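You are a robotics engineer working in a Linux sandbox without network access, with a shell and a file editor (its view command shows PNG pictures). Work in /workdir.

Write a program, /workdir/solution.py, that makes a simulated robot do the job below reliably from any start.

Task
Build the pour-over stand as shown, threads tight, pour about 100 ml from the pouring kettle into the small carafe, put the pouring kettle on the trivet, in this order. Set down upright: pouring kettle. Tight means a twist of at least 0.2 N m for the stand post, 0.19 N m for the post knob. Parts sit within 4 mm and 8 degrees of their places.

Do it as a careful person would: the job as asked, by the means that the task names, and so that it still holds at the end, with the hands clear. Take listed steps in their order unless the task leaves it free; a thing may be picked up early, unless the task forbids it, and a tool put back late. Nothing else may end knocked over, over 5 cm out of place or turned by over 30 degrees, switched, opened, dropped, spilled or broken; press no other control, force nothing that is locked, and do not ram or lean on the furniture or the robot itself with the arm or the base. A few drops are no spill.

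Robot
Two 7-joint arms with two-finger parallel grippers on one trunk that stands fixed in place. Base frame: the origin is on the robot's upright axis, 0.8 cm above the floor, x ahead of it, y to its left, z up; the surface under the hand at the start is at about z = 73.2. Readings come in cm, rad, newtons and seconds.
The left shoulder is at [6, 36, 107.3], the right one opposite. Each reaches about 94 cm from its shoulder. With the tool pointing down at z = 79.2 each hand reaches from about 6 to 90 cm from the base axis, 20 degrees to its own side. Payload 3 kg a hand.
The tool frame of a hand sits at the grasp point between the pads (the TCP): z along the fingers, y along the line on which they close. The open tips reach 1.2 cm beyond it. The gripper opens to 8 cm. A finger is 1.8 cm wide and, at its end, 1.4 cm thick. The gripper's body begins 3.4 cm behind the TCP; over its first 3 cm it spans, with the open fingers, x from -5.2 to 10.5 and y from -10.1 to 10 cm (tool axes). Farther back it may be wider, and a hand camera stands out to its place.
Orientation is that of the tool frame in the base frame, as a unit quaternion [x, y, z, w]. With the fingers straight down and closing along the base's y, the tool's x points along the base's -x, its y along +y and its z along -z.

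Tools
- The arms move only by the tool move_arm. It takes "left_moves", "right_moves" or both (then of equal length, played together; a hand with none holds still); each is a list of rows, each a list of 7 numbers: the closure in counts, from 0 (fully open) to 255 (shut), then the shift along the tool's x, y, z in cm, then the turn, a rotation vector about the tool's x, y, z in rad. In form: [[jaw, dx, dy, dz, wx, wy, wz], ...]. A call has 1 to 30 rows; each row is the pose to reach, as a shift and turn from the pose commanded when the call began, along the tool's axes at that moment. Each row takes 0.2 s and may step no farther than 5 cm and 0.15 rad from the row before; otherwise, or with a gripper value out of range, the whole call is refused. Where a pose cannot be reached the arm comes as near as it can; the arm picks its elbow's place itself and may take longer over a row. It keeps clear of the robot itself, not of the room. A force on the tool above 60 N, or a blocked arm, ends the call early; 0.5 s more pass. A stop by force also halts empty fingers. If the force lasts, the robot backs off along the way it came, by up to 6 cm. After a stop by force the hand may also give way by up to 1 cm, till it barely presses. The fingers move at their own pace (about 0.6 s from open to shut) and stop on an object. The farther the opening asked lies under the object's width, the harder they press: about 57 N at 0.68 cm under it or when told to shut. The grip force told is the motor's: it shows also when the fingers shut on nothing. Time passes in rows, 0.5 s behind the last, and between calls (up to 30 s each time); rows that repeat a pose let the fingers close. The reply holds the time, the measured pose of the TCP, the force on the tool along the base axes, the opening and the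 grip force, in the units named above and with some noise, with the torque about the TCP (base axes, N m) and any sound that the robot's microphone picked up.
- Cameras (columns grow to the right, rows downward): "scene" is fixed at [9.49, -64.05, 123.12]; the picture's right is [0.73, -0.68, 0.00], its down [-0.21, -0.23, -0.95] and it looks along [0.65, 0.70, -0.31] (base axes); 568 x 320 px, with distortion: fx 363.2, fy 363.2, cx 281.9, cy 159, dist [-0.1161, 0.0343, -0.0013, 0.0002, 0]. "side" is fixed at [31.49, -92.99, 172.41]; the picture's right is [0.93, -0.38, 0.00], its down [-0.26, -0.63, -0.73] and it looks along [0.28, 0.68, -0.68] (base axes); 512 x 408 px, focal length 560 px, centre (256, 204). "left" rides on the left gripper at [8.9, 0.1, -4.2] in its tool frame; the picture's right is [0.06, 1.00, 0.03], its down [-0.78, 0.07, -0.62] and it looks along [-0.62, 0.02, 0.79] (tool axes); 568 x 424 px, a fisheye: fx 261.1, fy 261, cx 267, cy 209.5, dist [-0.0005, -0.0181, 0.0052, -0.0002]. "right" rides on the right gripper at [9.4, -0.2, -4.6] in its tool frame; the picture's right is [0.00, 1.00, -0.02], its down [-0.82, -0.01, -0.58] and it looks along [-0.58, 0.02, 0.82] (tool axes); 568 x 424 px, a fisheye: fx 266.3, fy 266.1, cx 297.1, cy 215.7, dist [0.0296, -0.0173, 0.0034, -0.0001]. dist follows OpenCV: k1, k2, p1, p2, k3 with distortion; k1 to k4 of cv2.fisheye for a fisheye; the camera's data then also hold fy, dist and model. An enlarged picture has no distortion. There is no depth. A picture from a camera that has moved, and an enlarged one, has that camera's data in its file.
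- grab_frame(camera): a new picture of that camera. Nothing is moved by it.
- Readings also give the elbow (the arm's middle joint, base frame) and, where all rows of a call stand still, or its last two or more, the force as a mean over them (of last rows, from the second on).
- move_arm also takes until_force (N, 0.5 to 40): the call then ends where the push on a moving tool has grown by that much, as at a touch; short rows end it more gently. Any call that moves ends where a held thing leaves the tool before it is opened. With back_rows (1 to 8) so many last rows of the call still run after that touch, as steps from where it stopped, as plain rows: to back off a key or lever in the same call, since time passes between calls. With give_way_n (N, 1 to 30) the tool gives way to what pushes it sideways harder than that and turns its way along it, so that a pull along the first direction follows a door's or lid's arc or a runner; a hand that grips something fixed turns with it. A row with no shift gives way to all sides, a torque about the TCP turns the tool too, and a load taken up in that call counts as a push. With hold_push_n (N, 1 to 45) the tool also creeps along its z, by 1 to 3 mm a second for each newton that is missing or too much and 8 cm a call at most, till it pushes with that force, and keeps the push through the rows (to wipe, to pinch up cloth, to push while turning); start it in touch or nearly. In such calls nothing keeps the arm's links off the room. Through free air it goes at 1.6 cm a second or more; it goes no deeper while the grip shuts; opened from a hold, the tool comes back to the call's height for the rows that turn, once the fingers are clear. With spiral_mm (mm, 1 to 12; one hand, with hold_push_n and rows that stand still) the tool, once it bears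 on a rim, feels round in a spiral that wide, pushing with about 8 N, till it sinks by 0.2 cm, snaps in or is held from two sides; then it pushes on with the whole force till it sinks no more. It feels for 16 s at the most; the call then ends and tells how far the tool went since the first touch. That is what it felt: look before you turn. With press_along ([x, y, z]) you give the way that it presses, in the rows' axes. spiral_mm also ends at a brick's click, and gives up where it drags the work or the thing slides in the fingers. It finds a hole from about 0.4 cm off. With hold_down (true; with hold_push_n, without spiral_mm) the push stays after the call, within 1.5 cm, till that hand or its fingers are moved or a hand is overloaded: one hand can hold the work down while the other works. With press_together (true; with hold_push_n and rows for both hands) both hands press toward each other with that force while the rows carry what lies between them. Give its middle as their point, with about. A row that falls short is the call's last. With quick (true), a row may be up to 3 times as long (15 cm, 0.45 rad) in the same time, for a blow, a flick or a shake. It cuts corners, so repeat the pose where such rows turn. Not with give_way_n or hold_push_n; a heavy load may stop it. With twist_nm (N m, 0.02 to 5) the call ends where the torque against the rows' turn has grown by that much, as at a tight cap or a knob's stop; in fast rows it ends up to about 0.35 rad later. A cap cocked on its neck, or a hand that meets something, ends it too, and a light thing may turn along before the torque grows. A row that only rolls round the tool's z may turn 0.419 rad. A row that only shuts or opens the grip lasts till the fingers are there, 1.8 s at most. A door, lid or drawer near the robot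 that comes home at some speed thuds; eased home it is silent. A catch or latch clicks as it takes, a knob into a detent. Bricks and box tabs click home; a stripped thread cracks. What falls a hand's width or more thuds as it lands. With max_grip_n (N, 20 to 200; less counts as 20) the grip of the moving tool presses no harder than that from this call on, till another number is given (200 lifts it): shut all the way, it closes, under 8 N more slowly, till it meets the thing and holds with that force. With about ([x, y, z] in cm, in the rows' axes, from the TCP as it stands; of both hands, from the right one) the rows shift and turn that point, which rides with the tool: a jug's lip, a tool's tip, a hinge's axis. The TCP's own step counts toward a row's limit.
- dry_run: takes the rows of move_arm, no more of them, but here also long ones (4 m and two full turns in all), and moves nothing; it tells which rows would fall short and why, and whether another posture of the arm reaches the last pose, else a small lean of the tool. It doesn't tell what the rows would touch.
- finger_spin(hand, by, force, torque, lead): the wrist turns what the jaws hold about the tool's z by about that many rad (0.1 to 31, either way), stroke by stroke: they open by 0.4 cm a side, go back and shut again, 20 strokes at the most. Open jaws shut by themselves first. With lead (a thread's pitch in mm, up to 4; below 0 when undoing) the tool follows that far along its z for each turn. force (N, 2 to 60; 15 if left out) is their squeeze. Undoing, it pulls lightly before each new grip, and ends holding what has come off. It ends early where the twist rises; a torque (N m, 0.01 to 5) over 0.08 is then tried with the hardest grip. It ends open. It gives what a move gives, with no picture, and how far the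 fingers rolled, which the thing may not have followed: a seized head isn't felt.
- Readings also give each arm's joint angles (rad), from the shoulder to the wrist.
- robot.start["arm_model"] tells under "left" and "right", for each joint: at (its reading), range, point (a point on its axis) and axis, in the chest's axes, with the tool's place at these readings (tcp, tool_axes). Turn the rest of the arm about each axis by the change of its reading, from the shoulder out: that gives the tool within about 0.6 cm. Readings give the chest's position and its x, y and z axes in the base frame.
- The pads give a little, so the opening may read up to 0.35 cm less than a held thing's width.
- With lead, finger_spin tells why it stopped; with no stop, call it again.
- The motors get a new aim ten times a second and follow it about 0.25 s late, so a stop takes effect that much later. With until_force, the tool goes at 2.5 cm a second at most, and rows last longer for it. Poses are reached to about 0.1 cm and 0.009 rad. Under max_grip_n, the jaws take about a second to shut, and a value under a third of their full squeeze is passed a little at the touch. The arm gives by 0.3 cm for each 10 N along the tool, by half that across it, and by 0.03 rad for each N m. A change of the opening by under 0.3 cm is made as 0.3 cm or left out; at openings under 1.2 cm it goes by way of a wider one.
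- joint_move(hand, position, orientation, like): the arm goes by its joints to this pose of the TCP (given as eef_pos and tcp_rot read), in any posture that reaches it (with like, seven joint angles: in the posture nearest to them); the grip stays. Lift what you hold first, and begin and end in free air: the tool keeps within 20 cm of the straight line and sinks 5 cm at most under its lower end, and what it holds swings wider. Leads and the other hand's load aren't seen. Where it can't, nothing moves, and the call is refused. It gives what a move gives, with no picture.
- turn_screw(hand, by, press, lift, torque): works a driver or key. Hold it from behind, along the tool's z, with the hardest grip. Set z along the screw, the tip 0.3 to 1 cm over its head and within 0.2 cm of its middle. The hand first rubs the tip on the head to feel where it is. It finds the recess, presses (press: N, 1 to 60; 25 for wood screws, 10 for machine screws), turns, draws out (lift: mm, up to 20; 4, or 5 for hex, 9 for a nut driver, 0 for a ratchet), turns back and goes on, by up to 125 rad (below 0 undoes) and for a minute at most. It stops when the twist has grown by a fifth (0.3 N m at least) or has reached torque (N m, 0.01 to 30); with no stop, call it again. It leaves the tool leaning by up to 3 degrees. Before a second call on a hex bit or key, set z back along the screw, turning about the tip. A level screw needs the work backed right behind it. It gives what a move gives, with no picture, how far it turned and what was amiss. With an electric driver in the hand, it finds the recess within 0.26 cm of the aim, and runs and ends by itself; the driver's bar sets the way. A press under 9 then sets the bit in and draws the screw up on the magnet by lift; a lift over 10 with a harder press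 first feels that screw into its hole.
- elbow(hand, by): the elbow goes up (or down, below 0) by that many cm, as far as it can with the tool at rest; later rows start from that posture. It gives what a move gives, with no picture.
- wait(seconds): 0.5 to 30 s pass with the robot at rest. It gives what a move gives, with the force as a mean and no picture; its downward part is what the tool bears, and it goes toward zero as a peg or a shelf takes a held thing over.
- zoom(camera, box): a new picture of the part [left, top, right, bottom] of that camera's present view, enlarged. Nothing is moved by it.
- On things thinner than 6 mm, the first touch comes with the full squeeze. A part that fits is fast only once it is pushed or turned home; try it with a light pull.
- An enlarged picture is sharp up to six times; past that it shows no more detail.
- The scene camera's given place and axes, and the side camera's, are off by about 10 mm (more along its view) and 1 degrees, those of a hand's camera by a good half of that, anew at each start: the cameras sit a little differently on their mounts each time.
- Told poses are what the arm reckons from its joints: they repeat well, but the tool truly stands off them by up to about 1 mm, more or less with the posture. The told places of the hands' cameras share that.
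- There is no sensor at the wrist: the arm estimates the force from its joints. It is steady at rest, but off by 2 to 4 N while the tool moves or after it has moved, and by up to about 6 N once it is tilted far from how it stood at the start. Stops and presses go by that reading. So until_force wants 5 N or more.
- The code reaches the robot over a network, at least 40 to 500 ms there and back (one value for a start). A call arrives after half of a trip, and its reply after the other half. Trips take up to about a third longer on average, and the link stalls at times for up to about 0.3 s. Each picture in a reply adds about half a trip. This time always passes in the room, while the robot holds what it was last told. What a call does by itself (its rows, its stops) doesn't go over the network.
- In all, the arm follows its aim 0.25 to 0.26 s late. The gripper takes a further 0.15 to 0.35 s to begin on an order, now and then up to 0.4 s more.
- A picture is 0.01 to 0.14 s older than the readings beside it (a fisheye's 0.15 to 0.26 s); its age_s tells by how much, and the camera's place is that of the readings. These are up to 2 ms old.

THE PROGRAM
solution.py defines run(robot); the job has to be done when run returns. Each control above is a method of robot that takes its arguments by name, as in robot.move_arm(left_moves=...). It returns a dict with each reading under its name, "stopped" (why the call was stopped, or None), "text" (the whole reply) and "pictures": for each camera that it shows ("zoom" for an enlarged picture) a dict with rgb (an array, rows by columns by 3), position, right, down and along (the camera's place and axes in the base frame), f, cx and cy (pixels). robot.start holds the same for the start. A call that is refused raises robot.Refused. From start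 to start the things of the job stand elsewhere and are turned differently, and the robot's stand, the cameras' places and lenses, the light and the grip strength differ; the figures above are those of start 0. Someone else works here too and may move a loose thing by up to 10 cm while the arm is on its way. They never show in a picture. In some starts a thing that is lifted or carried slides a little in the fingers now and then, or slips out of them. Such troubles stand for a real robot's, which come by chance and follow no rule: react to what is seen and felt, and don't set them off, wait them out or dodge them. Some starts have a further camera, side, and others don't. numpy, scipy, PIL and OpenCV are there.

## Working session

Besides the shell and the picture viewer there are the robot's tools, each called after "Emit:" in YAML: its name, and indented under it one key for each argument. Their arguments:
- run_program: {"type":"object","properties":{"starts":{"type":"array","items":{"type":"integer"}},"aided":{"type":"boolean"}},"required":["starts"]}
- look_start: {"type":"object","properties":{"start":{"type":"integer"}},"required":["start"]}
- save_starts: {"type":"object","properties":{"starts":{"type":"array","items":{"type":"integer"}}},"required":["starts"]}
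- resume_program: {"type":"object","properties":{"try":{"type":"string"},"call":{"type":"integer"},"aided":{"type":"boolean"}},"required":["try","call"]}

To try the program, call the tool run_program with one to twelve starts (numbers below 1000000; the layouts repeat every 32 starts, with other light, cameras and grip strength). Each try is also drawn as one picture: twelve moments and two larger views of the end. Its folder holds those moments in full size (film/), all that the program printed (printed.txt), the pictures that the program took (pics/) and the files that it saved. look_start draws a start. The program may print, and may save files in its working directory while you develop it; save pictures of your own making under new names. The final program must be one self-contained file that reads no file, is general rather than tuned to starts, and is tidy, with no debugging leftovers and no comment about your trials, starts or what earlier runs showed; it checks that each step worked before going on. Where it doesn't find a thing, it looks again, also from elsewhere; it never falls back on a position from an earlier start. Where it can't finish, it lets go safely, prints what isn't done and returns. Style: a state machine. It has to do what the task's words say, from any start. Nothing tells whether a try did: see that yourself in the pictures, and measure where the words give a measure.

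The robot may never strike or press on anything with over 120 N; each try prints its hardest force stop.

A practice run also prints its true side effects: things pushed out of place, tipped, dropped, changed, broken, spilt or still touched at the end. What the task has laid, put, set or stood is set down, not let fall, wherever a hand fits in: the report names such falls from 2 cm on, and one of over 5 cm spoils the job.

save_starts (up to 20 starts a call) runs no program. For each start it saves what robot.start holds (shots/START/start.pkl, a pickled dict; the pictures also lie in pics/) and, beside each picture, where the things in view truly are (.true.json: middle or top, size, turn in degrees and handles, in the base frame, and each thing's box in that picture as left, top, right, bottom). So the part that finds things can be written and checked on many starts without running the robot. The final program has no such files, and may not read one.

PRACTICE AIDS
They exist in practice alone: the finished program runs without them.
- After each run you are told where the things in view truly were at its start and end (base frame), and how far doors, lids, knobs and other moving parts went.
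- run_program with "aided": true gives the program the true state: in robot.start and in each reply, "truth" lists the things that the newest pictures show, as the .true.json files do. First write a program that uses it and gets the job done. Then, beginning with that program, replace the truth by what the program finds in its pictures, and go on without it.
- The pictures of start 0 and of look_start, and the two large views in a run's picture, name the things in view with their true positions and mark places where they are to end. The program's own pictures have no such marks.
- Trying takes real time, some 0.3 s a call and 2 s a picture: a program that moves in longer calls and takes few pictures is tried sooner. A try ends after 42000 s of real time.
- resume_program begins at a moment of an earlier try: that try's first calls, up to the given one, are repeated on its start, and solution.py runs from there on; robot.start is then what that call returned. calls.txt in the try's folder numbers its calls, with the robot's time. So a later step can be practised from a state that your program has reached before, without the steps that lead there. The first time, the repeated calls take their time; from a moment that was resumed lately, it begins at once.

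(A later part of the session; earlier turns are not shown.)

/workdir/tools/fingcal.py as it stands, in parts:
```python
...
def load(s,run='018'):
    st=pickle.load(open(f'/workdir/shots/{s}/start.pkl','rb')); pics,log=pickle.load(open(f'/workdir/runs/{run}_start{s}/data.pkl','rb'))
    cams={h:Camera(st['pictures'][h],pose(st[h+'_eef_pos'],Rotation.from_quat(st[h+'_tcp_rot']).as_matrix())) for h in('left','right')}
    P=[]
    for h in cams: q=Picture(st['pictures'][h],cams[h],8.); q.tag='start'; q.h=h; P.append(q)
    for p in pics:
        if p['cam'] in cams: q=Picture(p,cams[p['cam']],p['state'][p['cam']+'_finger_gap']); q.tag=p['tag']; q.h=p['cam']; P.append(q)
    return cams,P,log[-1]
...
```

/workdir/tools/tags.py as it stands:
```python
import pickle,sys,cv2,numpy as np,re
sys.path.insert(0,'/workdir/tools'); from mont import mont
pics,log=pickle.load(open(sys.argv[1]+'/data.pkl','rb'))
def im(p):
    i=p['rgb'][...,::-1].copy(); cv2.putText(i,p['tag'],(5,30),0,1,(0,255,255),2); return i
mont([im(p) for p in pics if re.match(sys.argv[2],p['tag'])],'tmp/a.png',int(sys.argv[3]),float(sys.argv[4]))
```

Emit:
resume_program:
  try: "010_start10"
  call: 69
  aided: true

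```text
start 10: the program ran to its end; ended at 210 s after 35 calls; force stops 0; side effects: po post is still touched; picture: runs/022_start10/film.png
truly, at the start (base frame, cm): cork pad middle [54.7, 26.9, 74.7], turned -76.0 degrees; small carafe middle [76.6, 37.3, 80.2], turned -38.0 degrees; brass arm middle [58.3, 14.7, 75.0], turned -75.0 degrees; cone dripper middle [71.3, 48.0, 77.6], turned -47.0 degrees; stand post middle [51.6, 42.5, 75.4], turned 131.0 degrees; post knob middle [69.7, 35.9, 75.0], turned -145.0 degrees; pouring kettle middle [72.8, -8.3, 79.1], turned -158.0 degrees; trivet top [64.6, 0.1, 74.8], turned -168.0 degrees; trivet middle [64.6, 0.1, 74.4], turned -78.0 degrees
truly, at the end (base frame, cm): cork pad middle [73.0, 16.2, 76.1], turned -78.0 degrees; small carafe middle [73.0, 16.5, 82.7], turned -38.0 degrees; brass arm middle [58.3, 14.7, 75.0], turned -75.0 degrees; cone dripper middle [71.3, 48.0, 77.6], turned -47.0 degrees; stand post middle [70.1, 25.1, 86.1], turned -167.0 degrees; post knob middle [69.7, 35.9, 75.0], turned -145.0 degrees; pouring kettle middle [72.8, -8.3, 79.1], turned -158.0 degrees; trivet top [64.6, 0.1, 74.8], turned -168.0 degrees; stand base middle [71.9, 19.2, 75.5], turned -71.0 degrees; trivet middle [64.6, 0.1, 74.4], turned -78.0 degrees; pour-over stand leaflet middle [103.6, 17.5, 87.3], turned -71.0 degrees; sample box inner wall middle [80.6, -21.6, 74.2], turned to -0.0 degrees (shut 90.0, open 0.0); sample box wall top middle [81.3, -24.4, 74.2], turned to -0.0 degrees (shut 90.0, open 0.0); sample box right front ear middle [71.5, -30.0, 74.2], turned to -0.0 degrees (shut 90.0, open 0.0); sample box front wall middle [82.0, -27.3, 74.2], turned to -0.0 degrees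 (shut 90.0, open 0.0); sample box left front ear middle [92.5, -24.9, 74.2], turned to -0.0 degrees (shut 90.0, open 0.0)
truly, parts that move: sample box inner wall turns from 90 (shut) to 0 (open) degrees: -0 at the start, -0 to -0 on the way, -0 at the end; sample box wall top turns from 90 (shut) to 0 (open) degrees: -0 at the start, -0 to -0 on the way, -0 at the end; sample box right front ear turns from 90 (shut) to 0 (open) degrees: -0 at the start, -0 to -0 on the way, -0 at the end; sample box front wall turns from 90 (shut) to 0 (open) degrees: -0 at the start, -0 to -0 on the way, -0 at the end; sample box left front ear turns from 90 (shut) to 0 (open) degrees: -0 at the start, -0 to -0 on the way, -0 at the end
0.2 0 [ 0.13 -0.15 17.32] [ 0.09 -0.14 17.32] 4.8s stopped in row 3 (left hand): it sank and bears again, or is held from two sides; the commanded pose is now the measured one [('the left tool went since the first touch', [-0.05, 0.01, 0.0])] [4.9, -1.0, -1.5] [71.0, 23.4, 85.4] 0 [73.0, 17.6]
   cmd err [-0.09 -0.02 -0.01]
0 0.3 [ 0.05  0.29 17.92] [ 0.1   0.34 17.85] 17.4s None [('the left tool went since the first touch', [0.03, 0.05, -0.08])] [-1.3, -0.3, 8.2] [70.9, 23.9, 86.0] 0 [72.9, 17.7]
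off left (np.float64(0.553985559378592), np.float64(0.009999956666976664)) chest axes: [[1.0, 0.0, 0.0001], [0.0, 1.0, 0.0], [-0.0001, 0.0, 1.0]]
   cmd err [0.01 0.   0.  ]
-0.3 0 [-0.29 -0.04 17.85] [-0.36 -0.01 17.79] 17.4s None [('the left tool went since the first touch', [-0.08, 0.05, -0.07])] [1.4, -0.8, 9.2] [70.5, 23.5, 86.0] 0 [72.9, 17.7]
off left (np.float64(0.5806031346798042), np.float64(0.01077025874127273)) chest axes: [[1.0, 0.0, 0.0], [0.0, 1.0, 0.0], [0.0, 0.0, 1.0]]
   cmd err [ 0.08 -0.03  0.03]
0.2 -0.3 [ 0.11 -0.2  17.2 ] [ 0.08 -0.1  17.22] 7.0s stopped in row 3 (left hand): it sank and bears again, or is held from two sides; the commanded pose is now the measured one [('the left tool went since the first touch', [-0.02, 0.13, 0.0])] [0.9, 0.7, 0.4] [70.8, 23.5, 85.4] 0 [72.9, 17.8]
   cmd err [ 0.02  0.01 -0.06]
0 0 [ 0.02 -0.09 17.21] [-0.55  0.78 17.19] 17.3s None [('the left tool went since the first touch', [-0.59, 0.86, -0.02])] [2.0, -11.1, 8.1] [70.1, 24.5, 85.4] 0 [72.2, 18.8]
off left (np.float64(0.8882567196481066), np.float64(0.009164024029912647)) chest axes: [[1.0, 0.0001, 0.0002], [-0.0001, 1.0, 0.0], [-0.0002, 0.0, 1.0]]
   cmd err [-0.02 -0.12 -0.04]
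.31]
right_finger_gap: 8.0
right_grasp_force: 0.0
right_joint angles: [0.194, 0.267, 0.145, 1.859, 0.634, 0.866, -1.403]
right_elbow: [21.7, -31.71, 135.61]
left joints allow a turn about the tool's z of: [4.363, -2.443]
the left tool went since the first touch: [-0.59, 0.86, -0.02]
chest position: [-0.01, -0.03, 107.29]
chest axes: [[1.0, 0.0, 0.0001], [0.0, 1.0, 0.0004], [-0.0001, -0.0004, 1.0]]
```

Emit:
resume_program:
  try: "010_start10"
  call: 91
  aided: true

```text
start 10: the program ran to its end; ended at 336 s after 35 calls; force stops 0; side effects: po arm is still touched; picture: runs/023_start10/film.png
truly, at the start (base frame, cm): cork pad middle [54.7, 26.9, 74.7], turned -76.0 degrees; small carafe middle [76.6, 37.3, 80.2], turned -38.0 degrees; brass arm middle [58.3, 14.7, 75.0], turned -75.0 degrees; cone dripper middle [71.3, 48.0, 77.6], turned -47.0 degrees; stand post middle [51.6, 42.5, 75.4], turned 131.0 degrees; post knob middle [69.7, 35.9, 75.0], turned -145.0 degrees; pouring kettle middle [72.8, -8.3, 79.1], turned -158.0 degrees; trivet top [64.6, 0.1, 74.8], turned -168.0 degrees; trivet middle [64.6, 0.1, 74.4], turned -78.0 degrees
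truly, at the end (base frame, cm): cork pad middle [73.9, 15.4, 76.1], turned -73.0 degrees; small carafe middle [73.9, 15.7, 82.7], turned -33.0 degrees; brass arm middle [72.1, 18.7, 94.9], turned -70.0 degrees; cone dripper middle [71.3, 48.0, 77.6], turned -47.0 degrees; stand post middle [70.1, 23.9, 84.8], turned -162.0 degrees; post knob middle [69.7, 35.9, 75.0], turned -145.0 degrees; pouring kettle middle [72.8, -8.3, 79.1], turned -158.0 degrees; trivet top [64.6, 0.1, 74.8], turned -168.0 degrees; stand base middle [72.6, 18.4, 75.5], turned -66.0 degrees; trivet middle [64.6, 0.1, 74.4], turned -78.0 degrees; pour-over stand leaflet middle [103.6, 17.5, 87.3], turned -71.0 degrees; sample box inner wall middle [80.6, -21.6, 74.2], turned to -0.0 degrees (shut 90.0, open 0.0); sample box wall top middle [81.3, -24.4, 74.2], turned to -0.0 degrees (shut 90.0, open 0.0); sample box right front ear middle [71.5, -30.0, 74.2], turned to -0.0 degrees (shut 90.0, open 0.0); sample box front wall middle [82.0, -27.3, 74.2], turned to -0.0 degrees (shut 90.0, open 0.0); sample box left front ear middle [92.5, -24.9, 74.2], turned to -0.0 degrees (shut 90.0, open 0.0)
truly, parts that move: sample box inner wall turns from 90 (shut) to 0 (open) degrees: -0 at the start, -0 to -0 on the way, -0 at the end; sample box wall top turns from 90 (shut) to 0 (open) degrees: -0 at the start, -0 to -0 on the way, -0 at the end; sample box right front ear turns from 90 (shut) to 0 (open) degrees: -0 at the start, -0 to -0 on the way, -0 at the end; sample box front wall turns from 90 (shut) to 0 (open) degrees: -0 at the start, -0 to -0 on the way, -0 at the end; sample box left front ear turns from 90 (shut) to 0 (open) degrees: -0 at the start, -0 to -0 on the way, -0 at the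 end
0.2 0 [ 0.14 -0.07 20.81] [-0.19 -0.08 18.88] 6.9s stopped in row 3 (left hand): it sank and bears again, or is held from two sides; the commanded pose is now the measured one [('the left tool went since the first touch', [-0.33, -0.05, 0.04])] [1.7, 0.9, -2.5] [72.4, 18.8, 91.5] 1 [72.9, 18.3]
   cmd err [-0.05  0.03 -0.03]
0 0.3 [ 0.05  0.28 22.02] [ 0.03  0.   18.83] 6.2s stopped in row 3 (left hand): it sank and bears again, or is held from two sides; the commanded pose is now the measured one [('the left tool went since the first touch', [-0.07, -0.26, -3.2])] [0.6, 0.1, -1.6] [72.5, 18.9, 91.5] 0 [72.9, 18.3]
   cmd err [0.   0.02 0.  ]
-0.3 0 [-0.31 -0.01 22.01] [ 0.08 -0.03 18.8 ] 5.9s stopped in row 3 (left hand): it sank and bears again, or is held from two sides; the commanded pose is now the measured one [('the left tool went since the first touch', [0.35, -0.03, -3.2])] [1.1, -1.4, -0.9] [72.5, 18.9, 91.5] 0 [72.9, 18.3]
   cmd err [ 0.02 -0.02  0.01]
0.2 -0.3 [ 0.15 -0.25 21.9 ] [ 0.04 -0.09 18.85] 5.3s stopped in row 3 (left hand): it sank and bears again, or is held from two sides; the commanded pose is now the measured one [('the left tool went since the first touch', [-0.12, 0.14, -3.03])] [1.9, -0.4, -1.5] [72.5, 18.8, 91.4] 2 [72.9, 18.3]
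   cmd err [ 0.07  0.02 -0.03]
0 0 [-0.03 -0.02 20.81] [-0.48 -0.13 18.86] 8.4s stopped in row 3 (left hand): it sank and bears again, or is held from two sides; the commanded pose is now the measured one [('the left tool went since the first touch', [-0.49, -0.1, 0.02])] [-1.4, 1.8, -1.6] [72.0, 18.8, 91.4] 2 [72.6, 18.4]
   cmd err [ 0.12 -0.08  0.07]
.403]
right_elbow: [21.7, -31.71, 135.61]
left joints allow a turn about the tool's z of: [3.142, -3.665]
the left tool went since the first touch: [-0.49, -0.1, 0.02]
chest position: [-0.0, 0.02, 107.29]
chest axes: [[1.0, 0.0, 0.0], [0.0, 1.0, -0.0001], [0.0, 0.0001, 1.0]]
stopped in row 3 (left hand): it sank and bears again, or is held from two sides; the commanded pose is now the measured one
```

Emit:
resume_program:
  try: "010_start10"
  call: 110
  aided: true

```text
start 10: the program ran to its end; ended at 365 s after 35 calls; force stops 0; side effects: po nut is still touched; picture: runs/024_start10/film.png
truly, at the start (base frame, cm): cork pad middle [54.7, 26.9, 74.7], turned -76.0 degrees; small carafe middle [76.6, 37.3, 80.2], turned -38.0 degrees; brass arm middle [58.3, 14.7, 75.0], turned -75.0 degrees; cone dripper middle [71.3, 48.0, 77.6], turned -47.0 degrees; stand post middle [51.6, 42.5, 75.4], turned 131.0 degrees; post knob middle [69.7, 35.9, 75.0], turned -145.0 degrees; pouring kettle middle [72.8, -8.3, 79.1], turned -158.0 degrees; trivet top [64.6, 0.1, 74.8], turned -168.0 degrees; trivet middle [64.6, 0.1, 74.4], turned -78.0 degrees
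truly, at the end (base frame, cm): cork pad middle [74.4, 15.9, 76.1], turned -74.0 degrees; small carafe middle [74.4, 16.1, 82.7], turned -34.0 degrees; brass arm middle [72.8, 19.3, 91.3], turned -66.0 degrees; cone dripper middle [71.1, 47.8, 77.6], turned -47.0 degrees; stand post middle [70.6, 24.3, 84.8], turned -163.0 degrees; post knob middle [70.7, 24.3, 95.1], turned -98.0 degrees; pouring kettle middle [72.8, -8.3, 79.1], turned -158.0 degrees; trivet top [64.6, 0.1, 74.8], turned -168.0 degrees; stand base middle [73.1, 18.8, 75.5], turned -66.0 degrees; trivet middle [64.6, 0.1, 74.4], turned -78.0 degrees; pour-over stand leaflet middle [103.6, 17.5, 87.3], turned -71.0 degrees; sample box inner wall middle [80.6, -21.6, 74.2], turned to -0.0 degrees (shut 90.0, open 0.0); sample box wall top middle [81.3, -24.4, 74.2], turned to -0.0 degrees (shut 90.0, open 0.0); sample box right front ear middle [71.5, -30.0, 74.2], turned to -0.0 degrees (shut 90.0, open 0.0); sample box front wall middle [82.0, -27.3, 74.2], turned to -0.0 degrees (shut 90.0, open 0.0); sample box left front ear middle [92.5, -24.9, 74.2], turned to -0.0 degrees (shut 90.0, open 0.0)
truly, parts that move: sample box inner wall turns from 90 (shut) to 0 (open) degrees: -0 at the start, -0 to -0 on the way, -0 at the end; sample box wall top turns from 90 (shut) to 0 (open) degrees: -0 at the start, -0 to -0 on the way, -0 at the end; sample box right front ear turns from 90 (shut) to 0 (open) degrees: -0 at the start, -0 to -0 on the way, -0 at the end; sample box front wall turns from 90 (shut) to 0 (open) degrees: -0 at the start, -0 to -0 on the way, -0 at the end; sample box left front ear turns from 90 (shut) to 0 (open) degrees: -0 at the start, -0 to -0 on the way, -0 at the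 end
0.2 0 [ 0.09 -0.14 20.83] [ 0.12  0.07 20.86] 5.4s stopped in row 3 (left hand): it sank and bears again, or is held from two sides; the commanded pose is now the measured one [('the left tool went since the first touch', [0.02, 0.18, 0.01])] [5.4, 1.3, -1.4] [70.9, 24.2, 94.4] 0 [73.2, 18.6]
   cmd err [-0.15 -0.12  0.03]
0 0.3 [ 0.03  0.27 21.15] [-0.1  -0.22 20.88] 9.9s stopped in row 3 (left hand): it sank and bears again, or is held from two sides; the commanded pose is now the measured one [('the left tool went since the first touch', [-0.15, -0.49, -0.26])] [-1.7, -0.1, 0.5] [70.8, 24.2, 94.4] 0 [73.0, 18.6]
   cmd err [ 0.11 -0.01 -0.01]
-0.3 0 [-0.31  0.03 21.18] [ 0.02 -0.25 20.9 ] 9.7s stopped in row 3 (left hand): it sank and bears again, or is held from two sides; the commanded pose is now the measured one [('the left tool went since the first touch', [0.33, -0.29, -0.29])] [-0.3, 0.6, 0.4] [70.7, 24.2, 94.4] 0 [73.0, 18.6]
   cmd err [ 0.05 -0.02 -0.04]
0.2 -0.3 [ 0.2  -0.27 21.14] [ 0.11 -0.17 20.92] 5.8s stopped in row 3 (left hand): it sank and bears again, or is held from two sides; the commanded pose is now the measured one [('the left tool went since the first touch', [-0.1, 0.11, -0.22])] [2.6, -0.7, 0.6] [70.7, 24.2, 94.4] 0 [73.0, 18.6]
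   cmd err [-0.01  0.01 -0.01]
0 0 [ 0.08 -0.08 20.9 ] [ 0.08 -0.   20.91] 6.2s stopped in row 3 (left hand): it sank and bears again, or is held from two sides; the commanded pose is now the measured one [('the left tool went since the first touch', [0.01, 0.1, 0.0])] [-0.3, -1.8, -0.3] [70.7, 24.3, 94.4] 0 [73.1, 18.8]
   cmd err [ 0.06 -0.01 -0.05]
, -1.403]
right_elbow: [21.7, -31.71, 135.61]
left joints allow a turn about the tool's z of: [3.84, -2.967]
the left tool went since the first touch: [0.01, 0.1, 0.0]
chest position: [-0.0, 0.01, 107.29]
chest axes: [[1.0, 0.0, 0.0001], [0.0, 1.0, 0.0], [-0.0001, 0.0, 1.0]]
stopped in row 3 (left hand): it sank and bears again, or is held from two sides; the commanded pose is now the measured one
```

Emit:
resume_program:
  try: "010_start10"
  call: 13
  aided: true

```text
start 10: the program ran to its end; ended at 114 s after 35 calls; force stops 0; side effects: po pad is still touched; picture: runs/025_start10/film.png
truly, at the start (base frame, cm): cork pad middle [54.7, 26.9, 74.7], turned -76.0 degrees; small carafe middle [76.6, 37.3, 80.2], turned -38.0 degrees; brass arm middle [58.3, 14.7, 75.0], turned -75.0 degrees; cone dripper middle [71.3, 48.0, 77.6], turned -47.0 degrees; stand post middle [51.6, 42.5, 75.4], turned 131.0 degrees; post knob middle [69.7, 35.9, 75.0], turned -145.0 degrees; pouring kettle middle [72.8, -8.3, 79.1], turned -158.0 degrees; trivet top [64.6, 0.1, 74.8], turned -168.0 degrees; trivet middle [64.6, 0.1, 74.4], turned -78.0 degrees
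truly, at the end (base frame, cm): cork pad middle [73.3, 14.4, 76.4], turned -77.0 degrees; small carafe middle [76.6, 37.3, 80.2], turned -38.0 degrees; brass arm middle [58.3, 14.7, 75.0], turned -75.0 degrees; cone dripper middle [71.3, 48.0, 77.6], turned -47.0 degrees; stand post middle [51.6, 42.5, 75.4], turned 131.0 degrees; post knob middle [69.7, 35.9, 75.0], turned -145.0 degrees; pouring kettle middle [72.8, -8.3, 79.1], turned -158.0 degrees; trivet top [64.6, 0.1, 74.8], turned -168.0 degrees; stand base middle [72.5, 17.5, 75.5], turned -72.0 degrees; trivet middle [64.6, 0.1, 74.4], turned -78.0 degrees; pour-over stand leaflet middle [103.6, 17.5, 87.3], turned -71.0 degrees; sample box inner wall middle [80.6, -21.6, 74.2], turned to -0.0 degrees (shut 90.0, open 0.0); sample box wall top middle [81.3, -24.4, 74.2], turned to -0.0 degrees (shut 90.0, open 0.0); sample box right front ear middle [71.5, -30.0, 74.2], turned to -0.0 degrees (shut 90.0, open 0.0); sample box front wall middle [82.0, -27.3, 74.2], turned to -0.0 degrees (shut 90.0, open 0.0); sample box left front ear middle [92.5, -24.9, 74.2], turned to -0.0 degrees (shut 90.0, open 0.0)
truly, parts that move: sample box inner wall turns from 90 (shut) to 0 (open) degrees: -0 at the start, -0 to -0 on the way, -0 at the end; sample box wall top turns from 90 (shut) to 0 (open) degrees: -0 at the start, -0 to -0 on the way, -0 at the end; sample box right front ear turns from 90 (shut) to 0 (open) degrees: -0 at the start, -0 to -0 on the way, -0 at the end; sample box front wall turns from 90 (shut) to 0 (open) degrees: -0 at the start, -0 to -0 on the way, -0 at the end; sample box left front ear turns from 90 (shut) to 0 (open) degrees: -0 at the start, -0 to -0 on the way, -0 at the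 end; sample box right side turns from 90 (shut) to 0 (open) degrees: -0 at the start, -0 to -0 on the way, -0 at the end
0.2 0 [ 0.13 -0.    3.6 ] [ 0.13 -0.12  3.27] 6.8s stopped in row 3 (left hand): it sank and bears again, or is held from two sides; the commanded pose is now the measured one [('the left tool went since the first touch', [-0.03, -0.1, -0.31])] [1.4, -0.7, 0.6] [74.3, 14.6, 76.1] 0 [73.1, 17.6]
   cmd err [ 0.02 -0.01 -0.05]
0 0.3 [-0.    0.33  3.67] [-0.11 -0.14  3.23] 8.3s stopped in row 3 (left hand): it sank and bears again, or is held from two sides; the commanded pose is now the measured one [('the left tool went since the first touch', [-0.17, -0.45, -0.4])] [0.7, -0.5, 2.0] [74.1, 14.6, 76.1] 0 [72.9, 17.6]
   cmd err [0.05 0.04 0.06]
-0.3 0 [-0.26  0.    3.64] [ 0.13 -0.1   3.24] 8.6s stopped in row 3 (left hand): it sank and bears again, or is held from two sides; the commanded pose is now the measured one [('the left tool went since the first touch', [0.37, -0.1, -0.39])] [2.1, 0.0, 0.7] [74.0, 14.6, 76.1] 0 [72.9, 17.6]
   cmd err [ 0.05 -0.02 -0.03]
0.2 -0.3 [ 0.19 -0.24  3.25] [-0.31 -0.03  3.22] 17.4s None [('the left tool went since the first touch', [-0.5, 0.18, -0.02])] [0.6, -0.9, 6.7] [73.5, 14.6, 76.1] 0 [72.6, 17.7]
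off left (np.float64(0.4546427168667682), np.float64(0.0020006866868256664)) chest axes: [[1.0, 0.0, 0.0001], [0.0, 1.0, 0.0], [-0.0001, 0.0, 1.0]]
   cmd err [0.01 0.   0.  ]
0 0 [ 0.08 -0.09  3.48] [-0.06 -0.39  3.22] 17.5s None [('the left tool went since the first touch', [-0.15, -0.31, -0.01])] [-1.7, 3.1, 13.8] [73.4, 14.4, 76.1] 0 [72.5, 17.5]
off left (np.float64(0.6936137253543919), np.float64(0.008246019978203305)) chest axes: [[1.0, 0.0, -0.0001], [0.0, 1.0, 0.0], [0.0001, 0.0, 1.0]]
   cmd err [-0.01  0.    0.01]
-0.15, -0.26]
right_finger_gap: 8.0
right_grasp_force: 0.0
right_joint angles: [0.195, 0.267, 0.143, 1.859, 0.635, 0.866, -1.403]
right_elbow: [21.7, -31.7, 135.6]
left joints allow a turn about the tool's z of: [4.363, -2.094]
the left tool went since the first touch: [-0.15, -0.31, -0.01]
chest position: [-0.03, 0.01, 107.29]
chest axes: [[1.0, 0.0, 0.0003], [0.0, 1.0, 0.0], [-0.0003, 0.0, 1.0]]
```

```bash
cd /workdir
cat runs/014_start10/solution.py; cut -c1-200 runs/014_start10/printed.txt | tail -22; cat runs/013_start10/solution.py | tail -16; python tools/tags.py runs/014_start10 'c' 4 0.7; python - <<'EOF'
import pickle,numpy as np
s=pickle.load(open('/workdir/shots/10/start.pkl','rb'))
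for k,v in s['arm_model']['left'].items(): print(k,v)
print(s['left_joint angles'])
EOF
```

```text
import sys; sys.path.insert(0,'/workdir/src')
from x_head import *
def run(robot):
    x=E(robot,10,'right'); z=74.0; h='right'; x.jaw['left']=0
    try:
        rec=np.array([74.2,15.4,z]); e=np.radians(40)
        rel=frame([-8.0,0,6.5],[np.cos(e),0,-np.sin(e)],UP)
        yaw=60
        def P(t,up): return pose(rec+UP*(22.4+up)-H(yaw)*0.2+H(yaw+90)*.2)@turn(z=np.radians(yaw))@turn(y=np.radians(t))@shift(-10.7,0,-9.15)@rel
        x.grip('left',8)
        x.to(shift(z=12)@x.cmd[h],step=1.5)
        x.to(shift(*(-H(yaw)*6))@P(0,8),step=1,astep=.06)
        x.to(P(0,8),step=1); x.grab('right','t0'); x.zoom_at('left',rec+UP*8,7,'c0'); x.zoom_at('left',rec+UP*16,16,'w0')
        x.to(P(17,5),step=.5,astep=.03); x.zoom_at('left',rec+UP*22,9,'s17'); x.zoom_at('scene',rec+UP*22,12,'s17');x.zoom_at('side',rec+UP*22,12,'s17')
        x.to(P(36,2),step=1,astep=.08); x.say(h,'tilt')
        for k in range(16):
            x.note(robot.wait(seconds=1)); x.say(h,'   '); x.zoom_at('left',rec+UP*8,7,f'c{k}')
            if k<4: x.zoom_at('left',rec+UP*19,8,f's{k}'); x.zoom_at('side',rec+UP*22,9,f's{k}')
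        x.to(P(0,8),step=1,astep=.08)
        x.note(robot.wait(seconds=5)); x.say(h,'   '); x.zoom_at('left',rec+UP*8,7,f'ce'); x.zoom_at('left',rec+UP*8,22,'se')
        x.grab('right','te')
    finally: x.save()
tilt t 578.7 [65.67, 0.79, 107.3] F [-2.0, -1.0, -5.4] M [-0.07, -0.13, -0.13] gap 1.99 49.9  
    t 580.5 [65.67, 0.82, 107.34] F [-1.99, -0.91, -5.81] M [-0.05, -0.18, -0.11] gap 1.99 50.0  
    t 583.3 [65.67, 0.82, 107.35] F [-1.96, -0.92, -5.5] M [-0.05, -0.18, -0.12] gap 1.99 50.0  
    t 586.1 [65.65, 0.84, 107.35] F [-1.94, -0.91, -5.11] M [-0.04, -0.18, -0.11] gap 1.99 50.6  
    t 589.0 [65.65, 0.84, 107.35] F [-1.96, -0.9, -4.88] M [-0.02, -0.18, -0.12] gap 1.99 49.7  
    t 591.8 [65.65, 0.84, 107.36] F [-1.99, -0.87, -4.72] M [-0.03, -0.18, -0.11] gap 1.99 50.1  
    t 594.0 [65.66, 0.84, 107.36] F [-1.94, -0.84, -4.68] M [-0.01, -0.19, -0.11] gap 1.99 49.6  
    t 596.1 [65.65, 0.84, 107.36] F [-1.95, -0.88, -4.67] M [-0.02, -0.2, -0.12] gap 1.99 50.1  
    t 598.2 [65.65, 0.84, 107.36] F [-1.95, -0.86, -4.69] M [-0.03, -0.18, -0.12] gap 1.99 49.7  
    t 600.4 [65.65, 0.84, 107.36] F [-1.91, -0.85, -4.73] M [-0.02, -0.19, -0.12] gap 1.99 50.4  
    t 602.5 [65.65, 0.84, 107.36] F [-1.94, -0.83, -4.74] M [-0.03, -0.19, -0.1] gap 1.99 49.7  
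    t 604.6 [65.65, 0.84, 107.36] F [-1.98, -0.82, -4.78] M [-0.02, -0.21, -0.11] gap 1.99 50.5  
    t 606.8 [65.65, 0.84, 107.36] F [-2.0, -0.84, -4.73] M [-0.03, -0.2, -0.12] gap 1.99 49.6  
    t 608.9 [65.65, 0.84, 107.36] F [-1.95, -0.81, -4.73] M [-0.03, -0.19, -0.12] gap 1.99 49.8  
    t 611.1 [65.65, 0.84, 107.36] F [-1.95, -0.78, -4.71] M [-0.02, -0.2, -0.11] gap 1.99 49.7  
    t 613.2 [65.65, 0.84, 107.36] F [-1.96, -0.78, -4.72] M [-0.02, -0.2, -0.12] gap 1.99 49.7  
    t 615.3 [65.65, 0.84, 107.36] F [-1.95, -0.78, -4.74] M [-0.04, -0.2, -0.11] gap 1.99 49.7  
    t 623.8 [64.64, -0.88, 101.77] F [-3.27, -0.08, -4.66] M [-0.11, -0.09, -0.44] gap 1.99 49.6  
        def P(t,up): return pose(rec+UP*(22.4+up)-H(yaw)*1.2)@turn(z=np.radians(yaw))@turn(y=np.radians(t))@shift(-10.7,0,-9.15)@rel
        x.grip('left',8)
        x.to(shift(z=12)@x.cmd[h],step=1.5)
        x.to(shift(*(-H(yaw)*6))@P(0,8),step=1,astep=.06)
        x.to(P(0,7),step=1); x.grab('right','t0'); x.zoom_at('left',rec+UP*8,7,'c0'); x.zoom_at('left',rec+UP*16,16,'w0')
        for t in range(10,52,3):
            x.to(P(t,max(2.0,7-t*0.16)),step=.5,astep=.02); x.say(h,f'tilt {t}')
            for k in range(3):
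                x.note(robot.wait(seconds=1)); x.say(h,'   ')
            x.grab('right',f't{t}'); x.zoom_at('left',rec+UP*8,7,f'c{t}'); q=x.zoom_at('left',rec+UP*16,16,f'w{t}')
            print([t for t in q['truth'] if t['name'] in('pouring kettle','small carafe')])
        x.to(P(0,7),step=1,astep=.08)
        for k in range(4):
            x.note(robot.wait(seconds=5)); x.say(h,'   '); x.zoom_at('left',rec+UP*8,7,f'ce{k}')
        x.grab('right','te')
    finally: x.save()
at [0.04398, -0.4969, 0.04171, 2.2972, 0.02286, 1.34076, 0.07435]
range [[-2.86234, 2.86234], [-1.72788, 1.72788], [-2.86234, 2.86234], [0.10472, 3.03687], [-2.86234, 2.86234], [-0.57596, 3.12414], [-3.64774, 2.07694]]
point [[6.0, 36.0, 0.0], [6.0, 36.0, 0.0], [-9.05, 36.66, 27.78], [-1.82, 36.0, 31.71], [37.32, 32.85, 30.99], [37.32, 32.85, 30.99], [46.1, 32.17, 20.3]]
axis [[0.0, 0.0, -1.0], [0.0439, 0.999, 0.0], [0.4762, -0.021, -0.8791], [0.0805, 0.9966, 0.0198], [-0.9709, 0.0739, 0.2278], [0.0753, 0.9972, -0.0024], [-0.0001, 0.0024, 1.0]]
slides [False, False, False, False, False, False, False]
tcp [46.1, 32.14, 10.3]
tool_axes [[-1.0, 0.001, -0.0001], [0.001, 1.0, -0.0024], [0.0001, -0.0024, -1.0]]
[0.044, -0.497, 0.042, 2.297, 0.023, 1.34, 0.075]
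```

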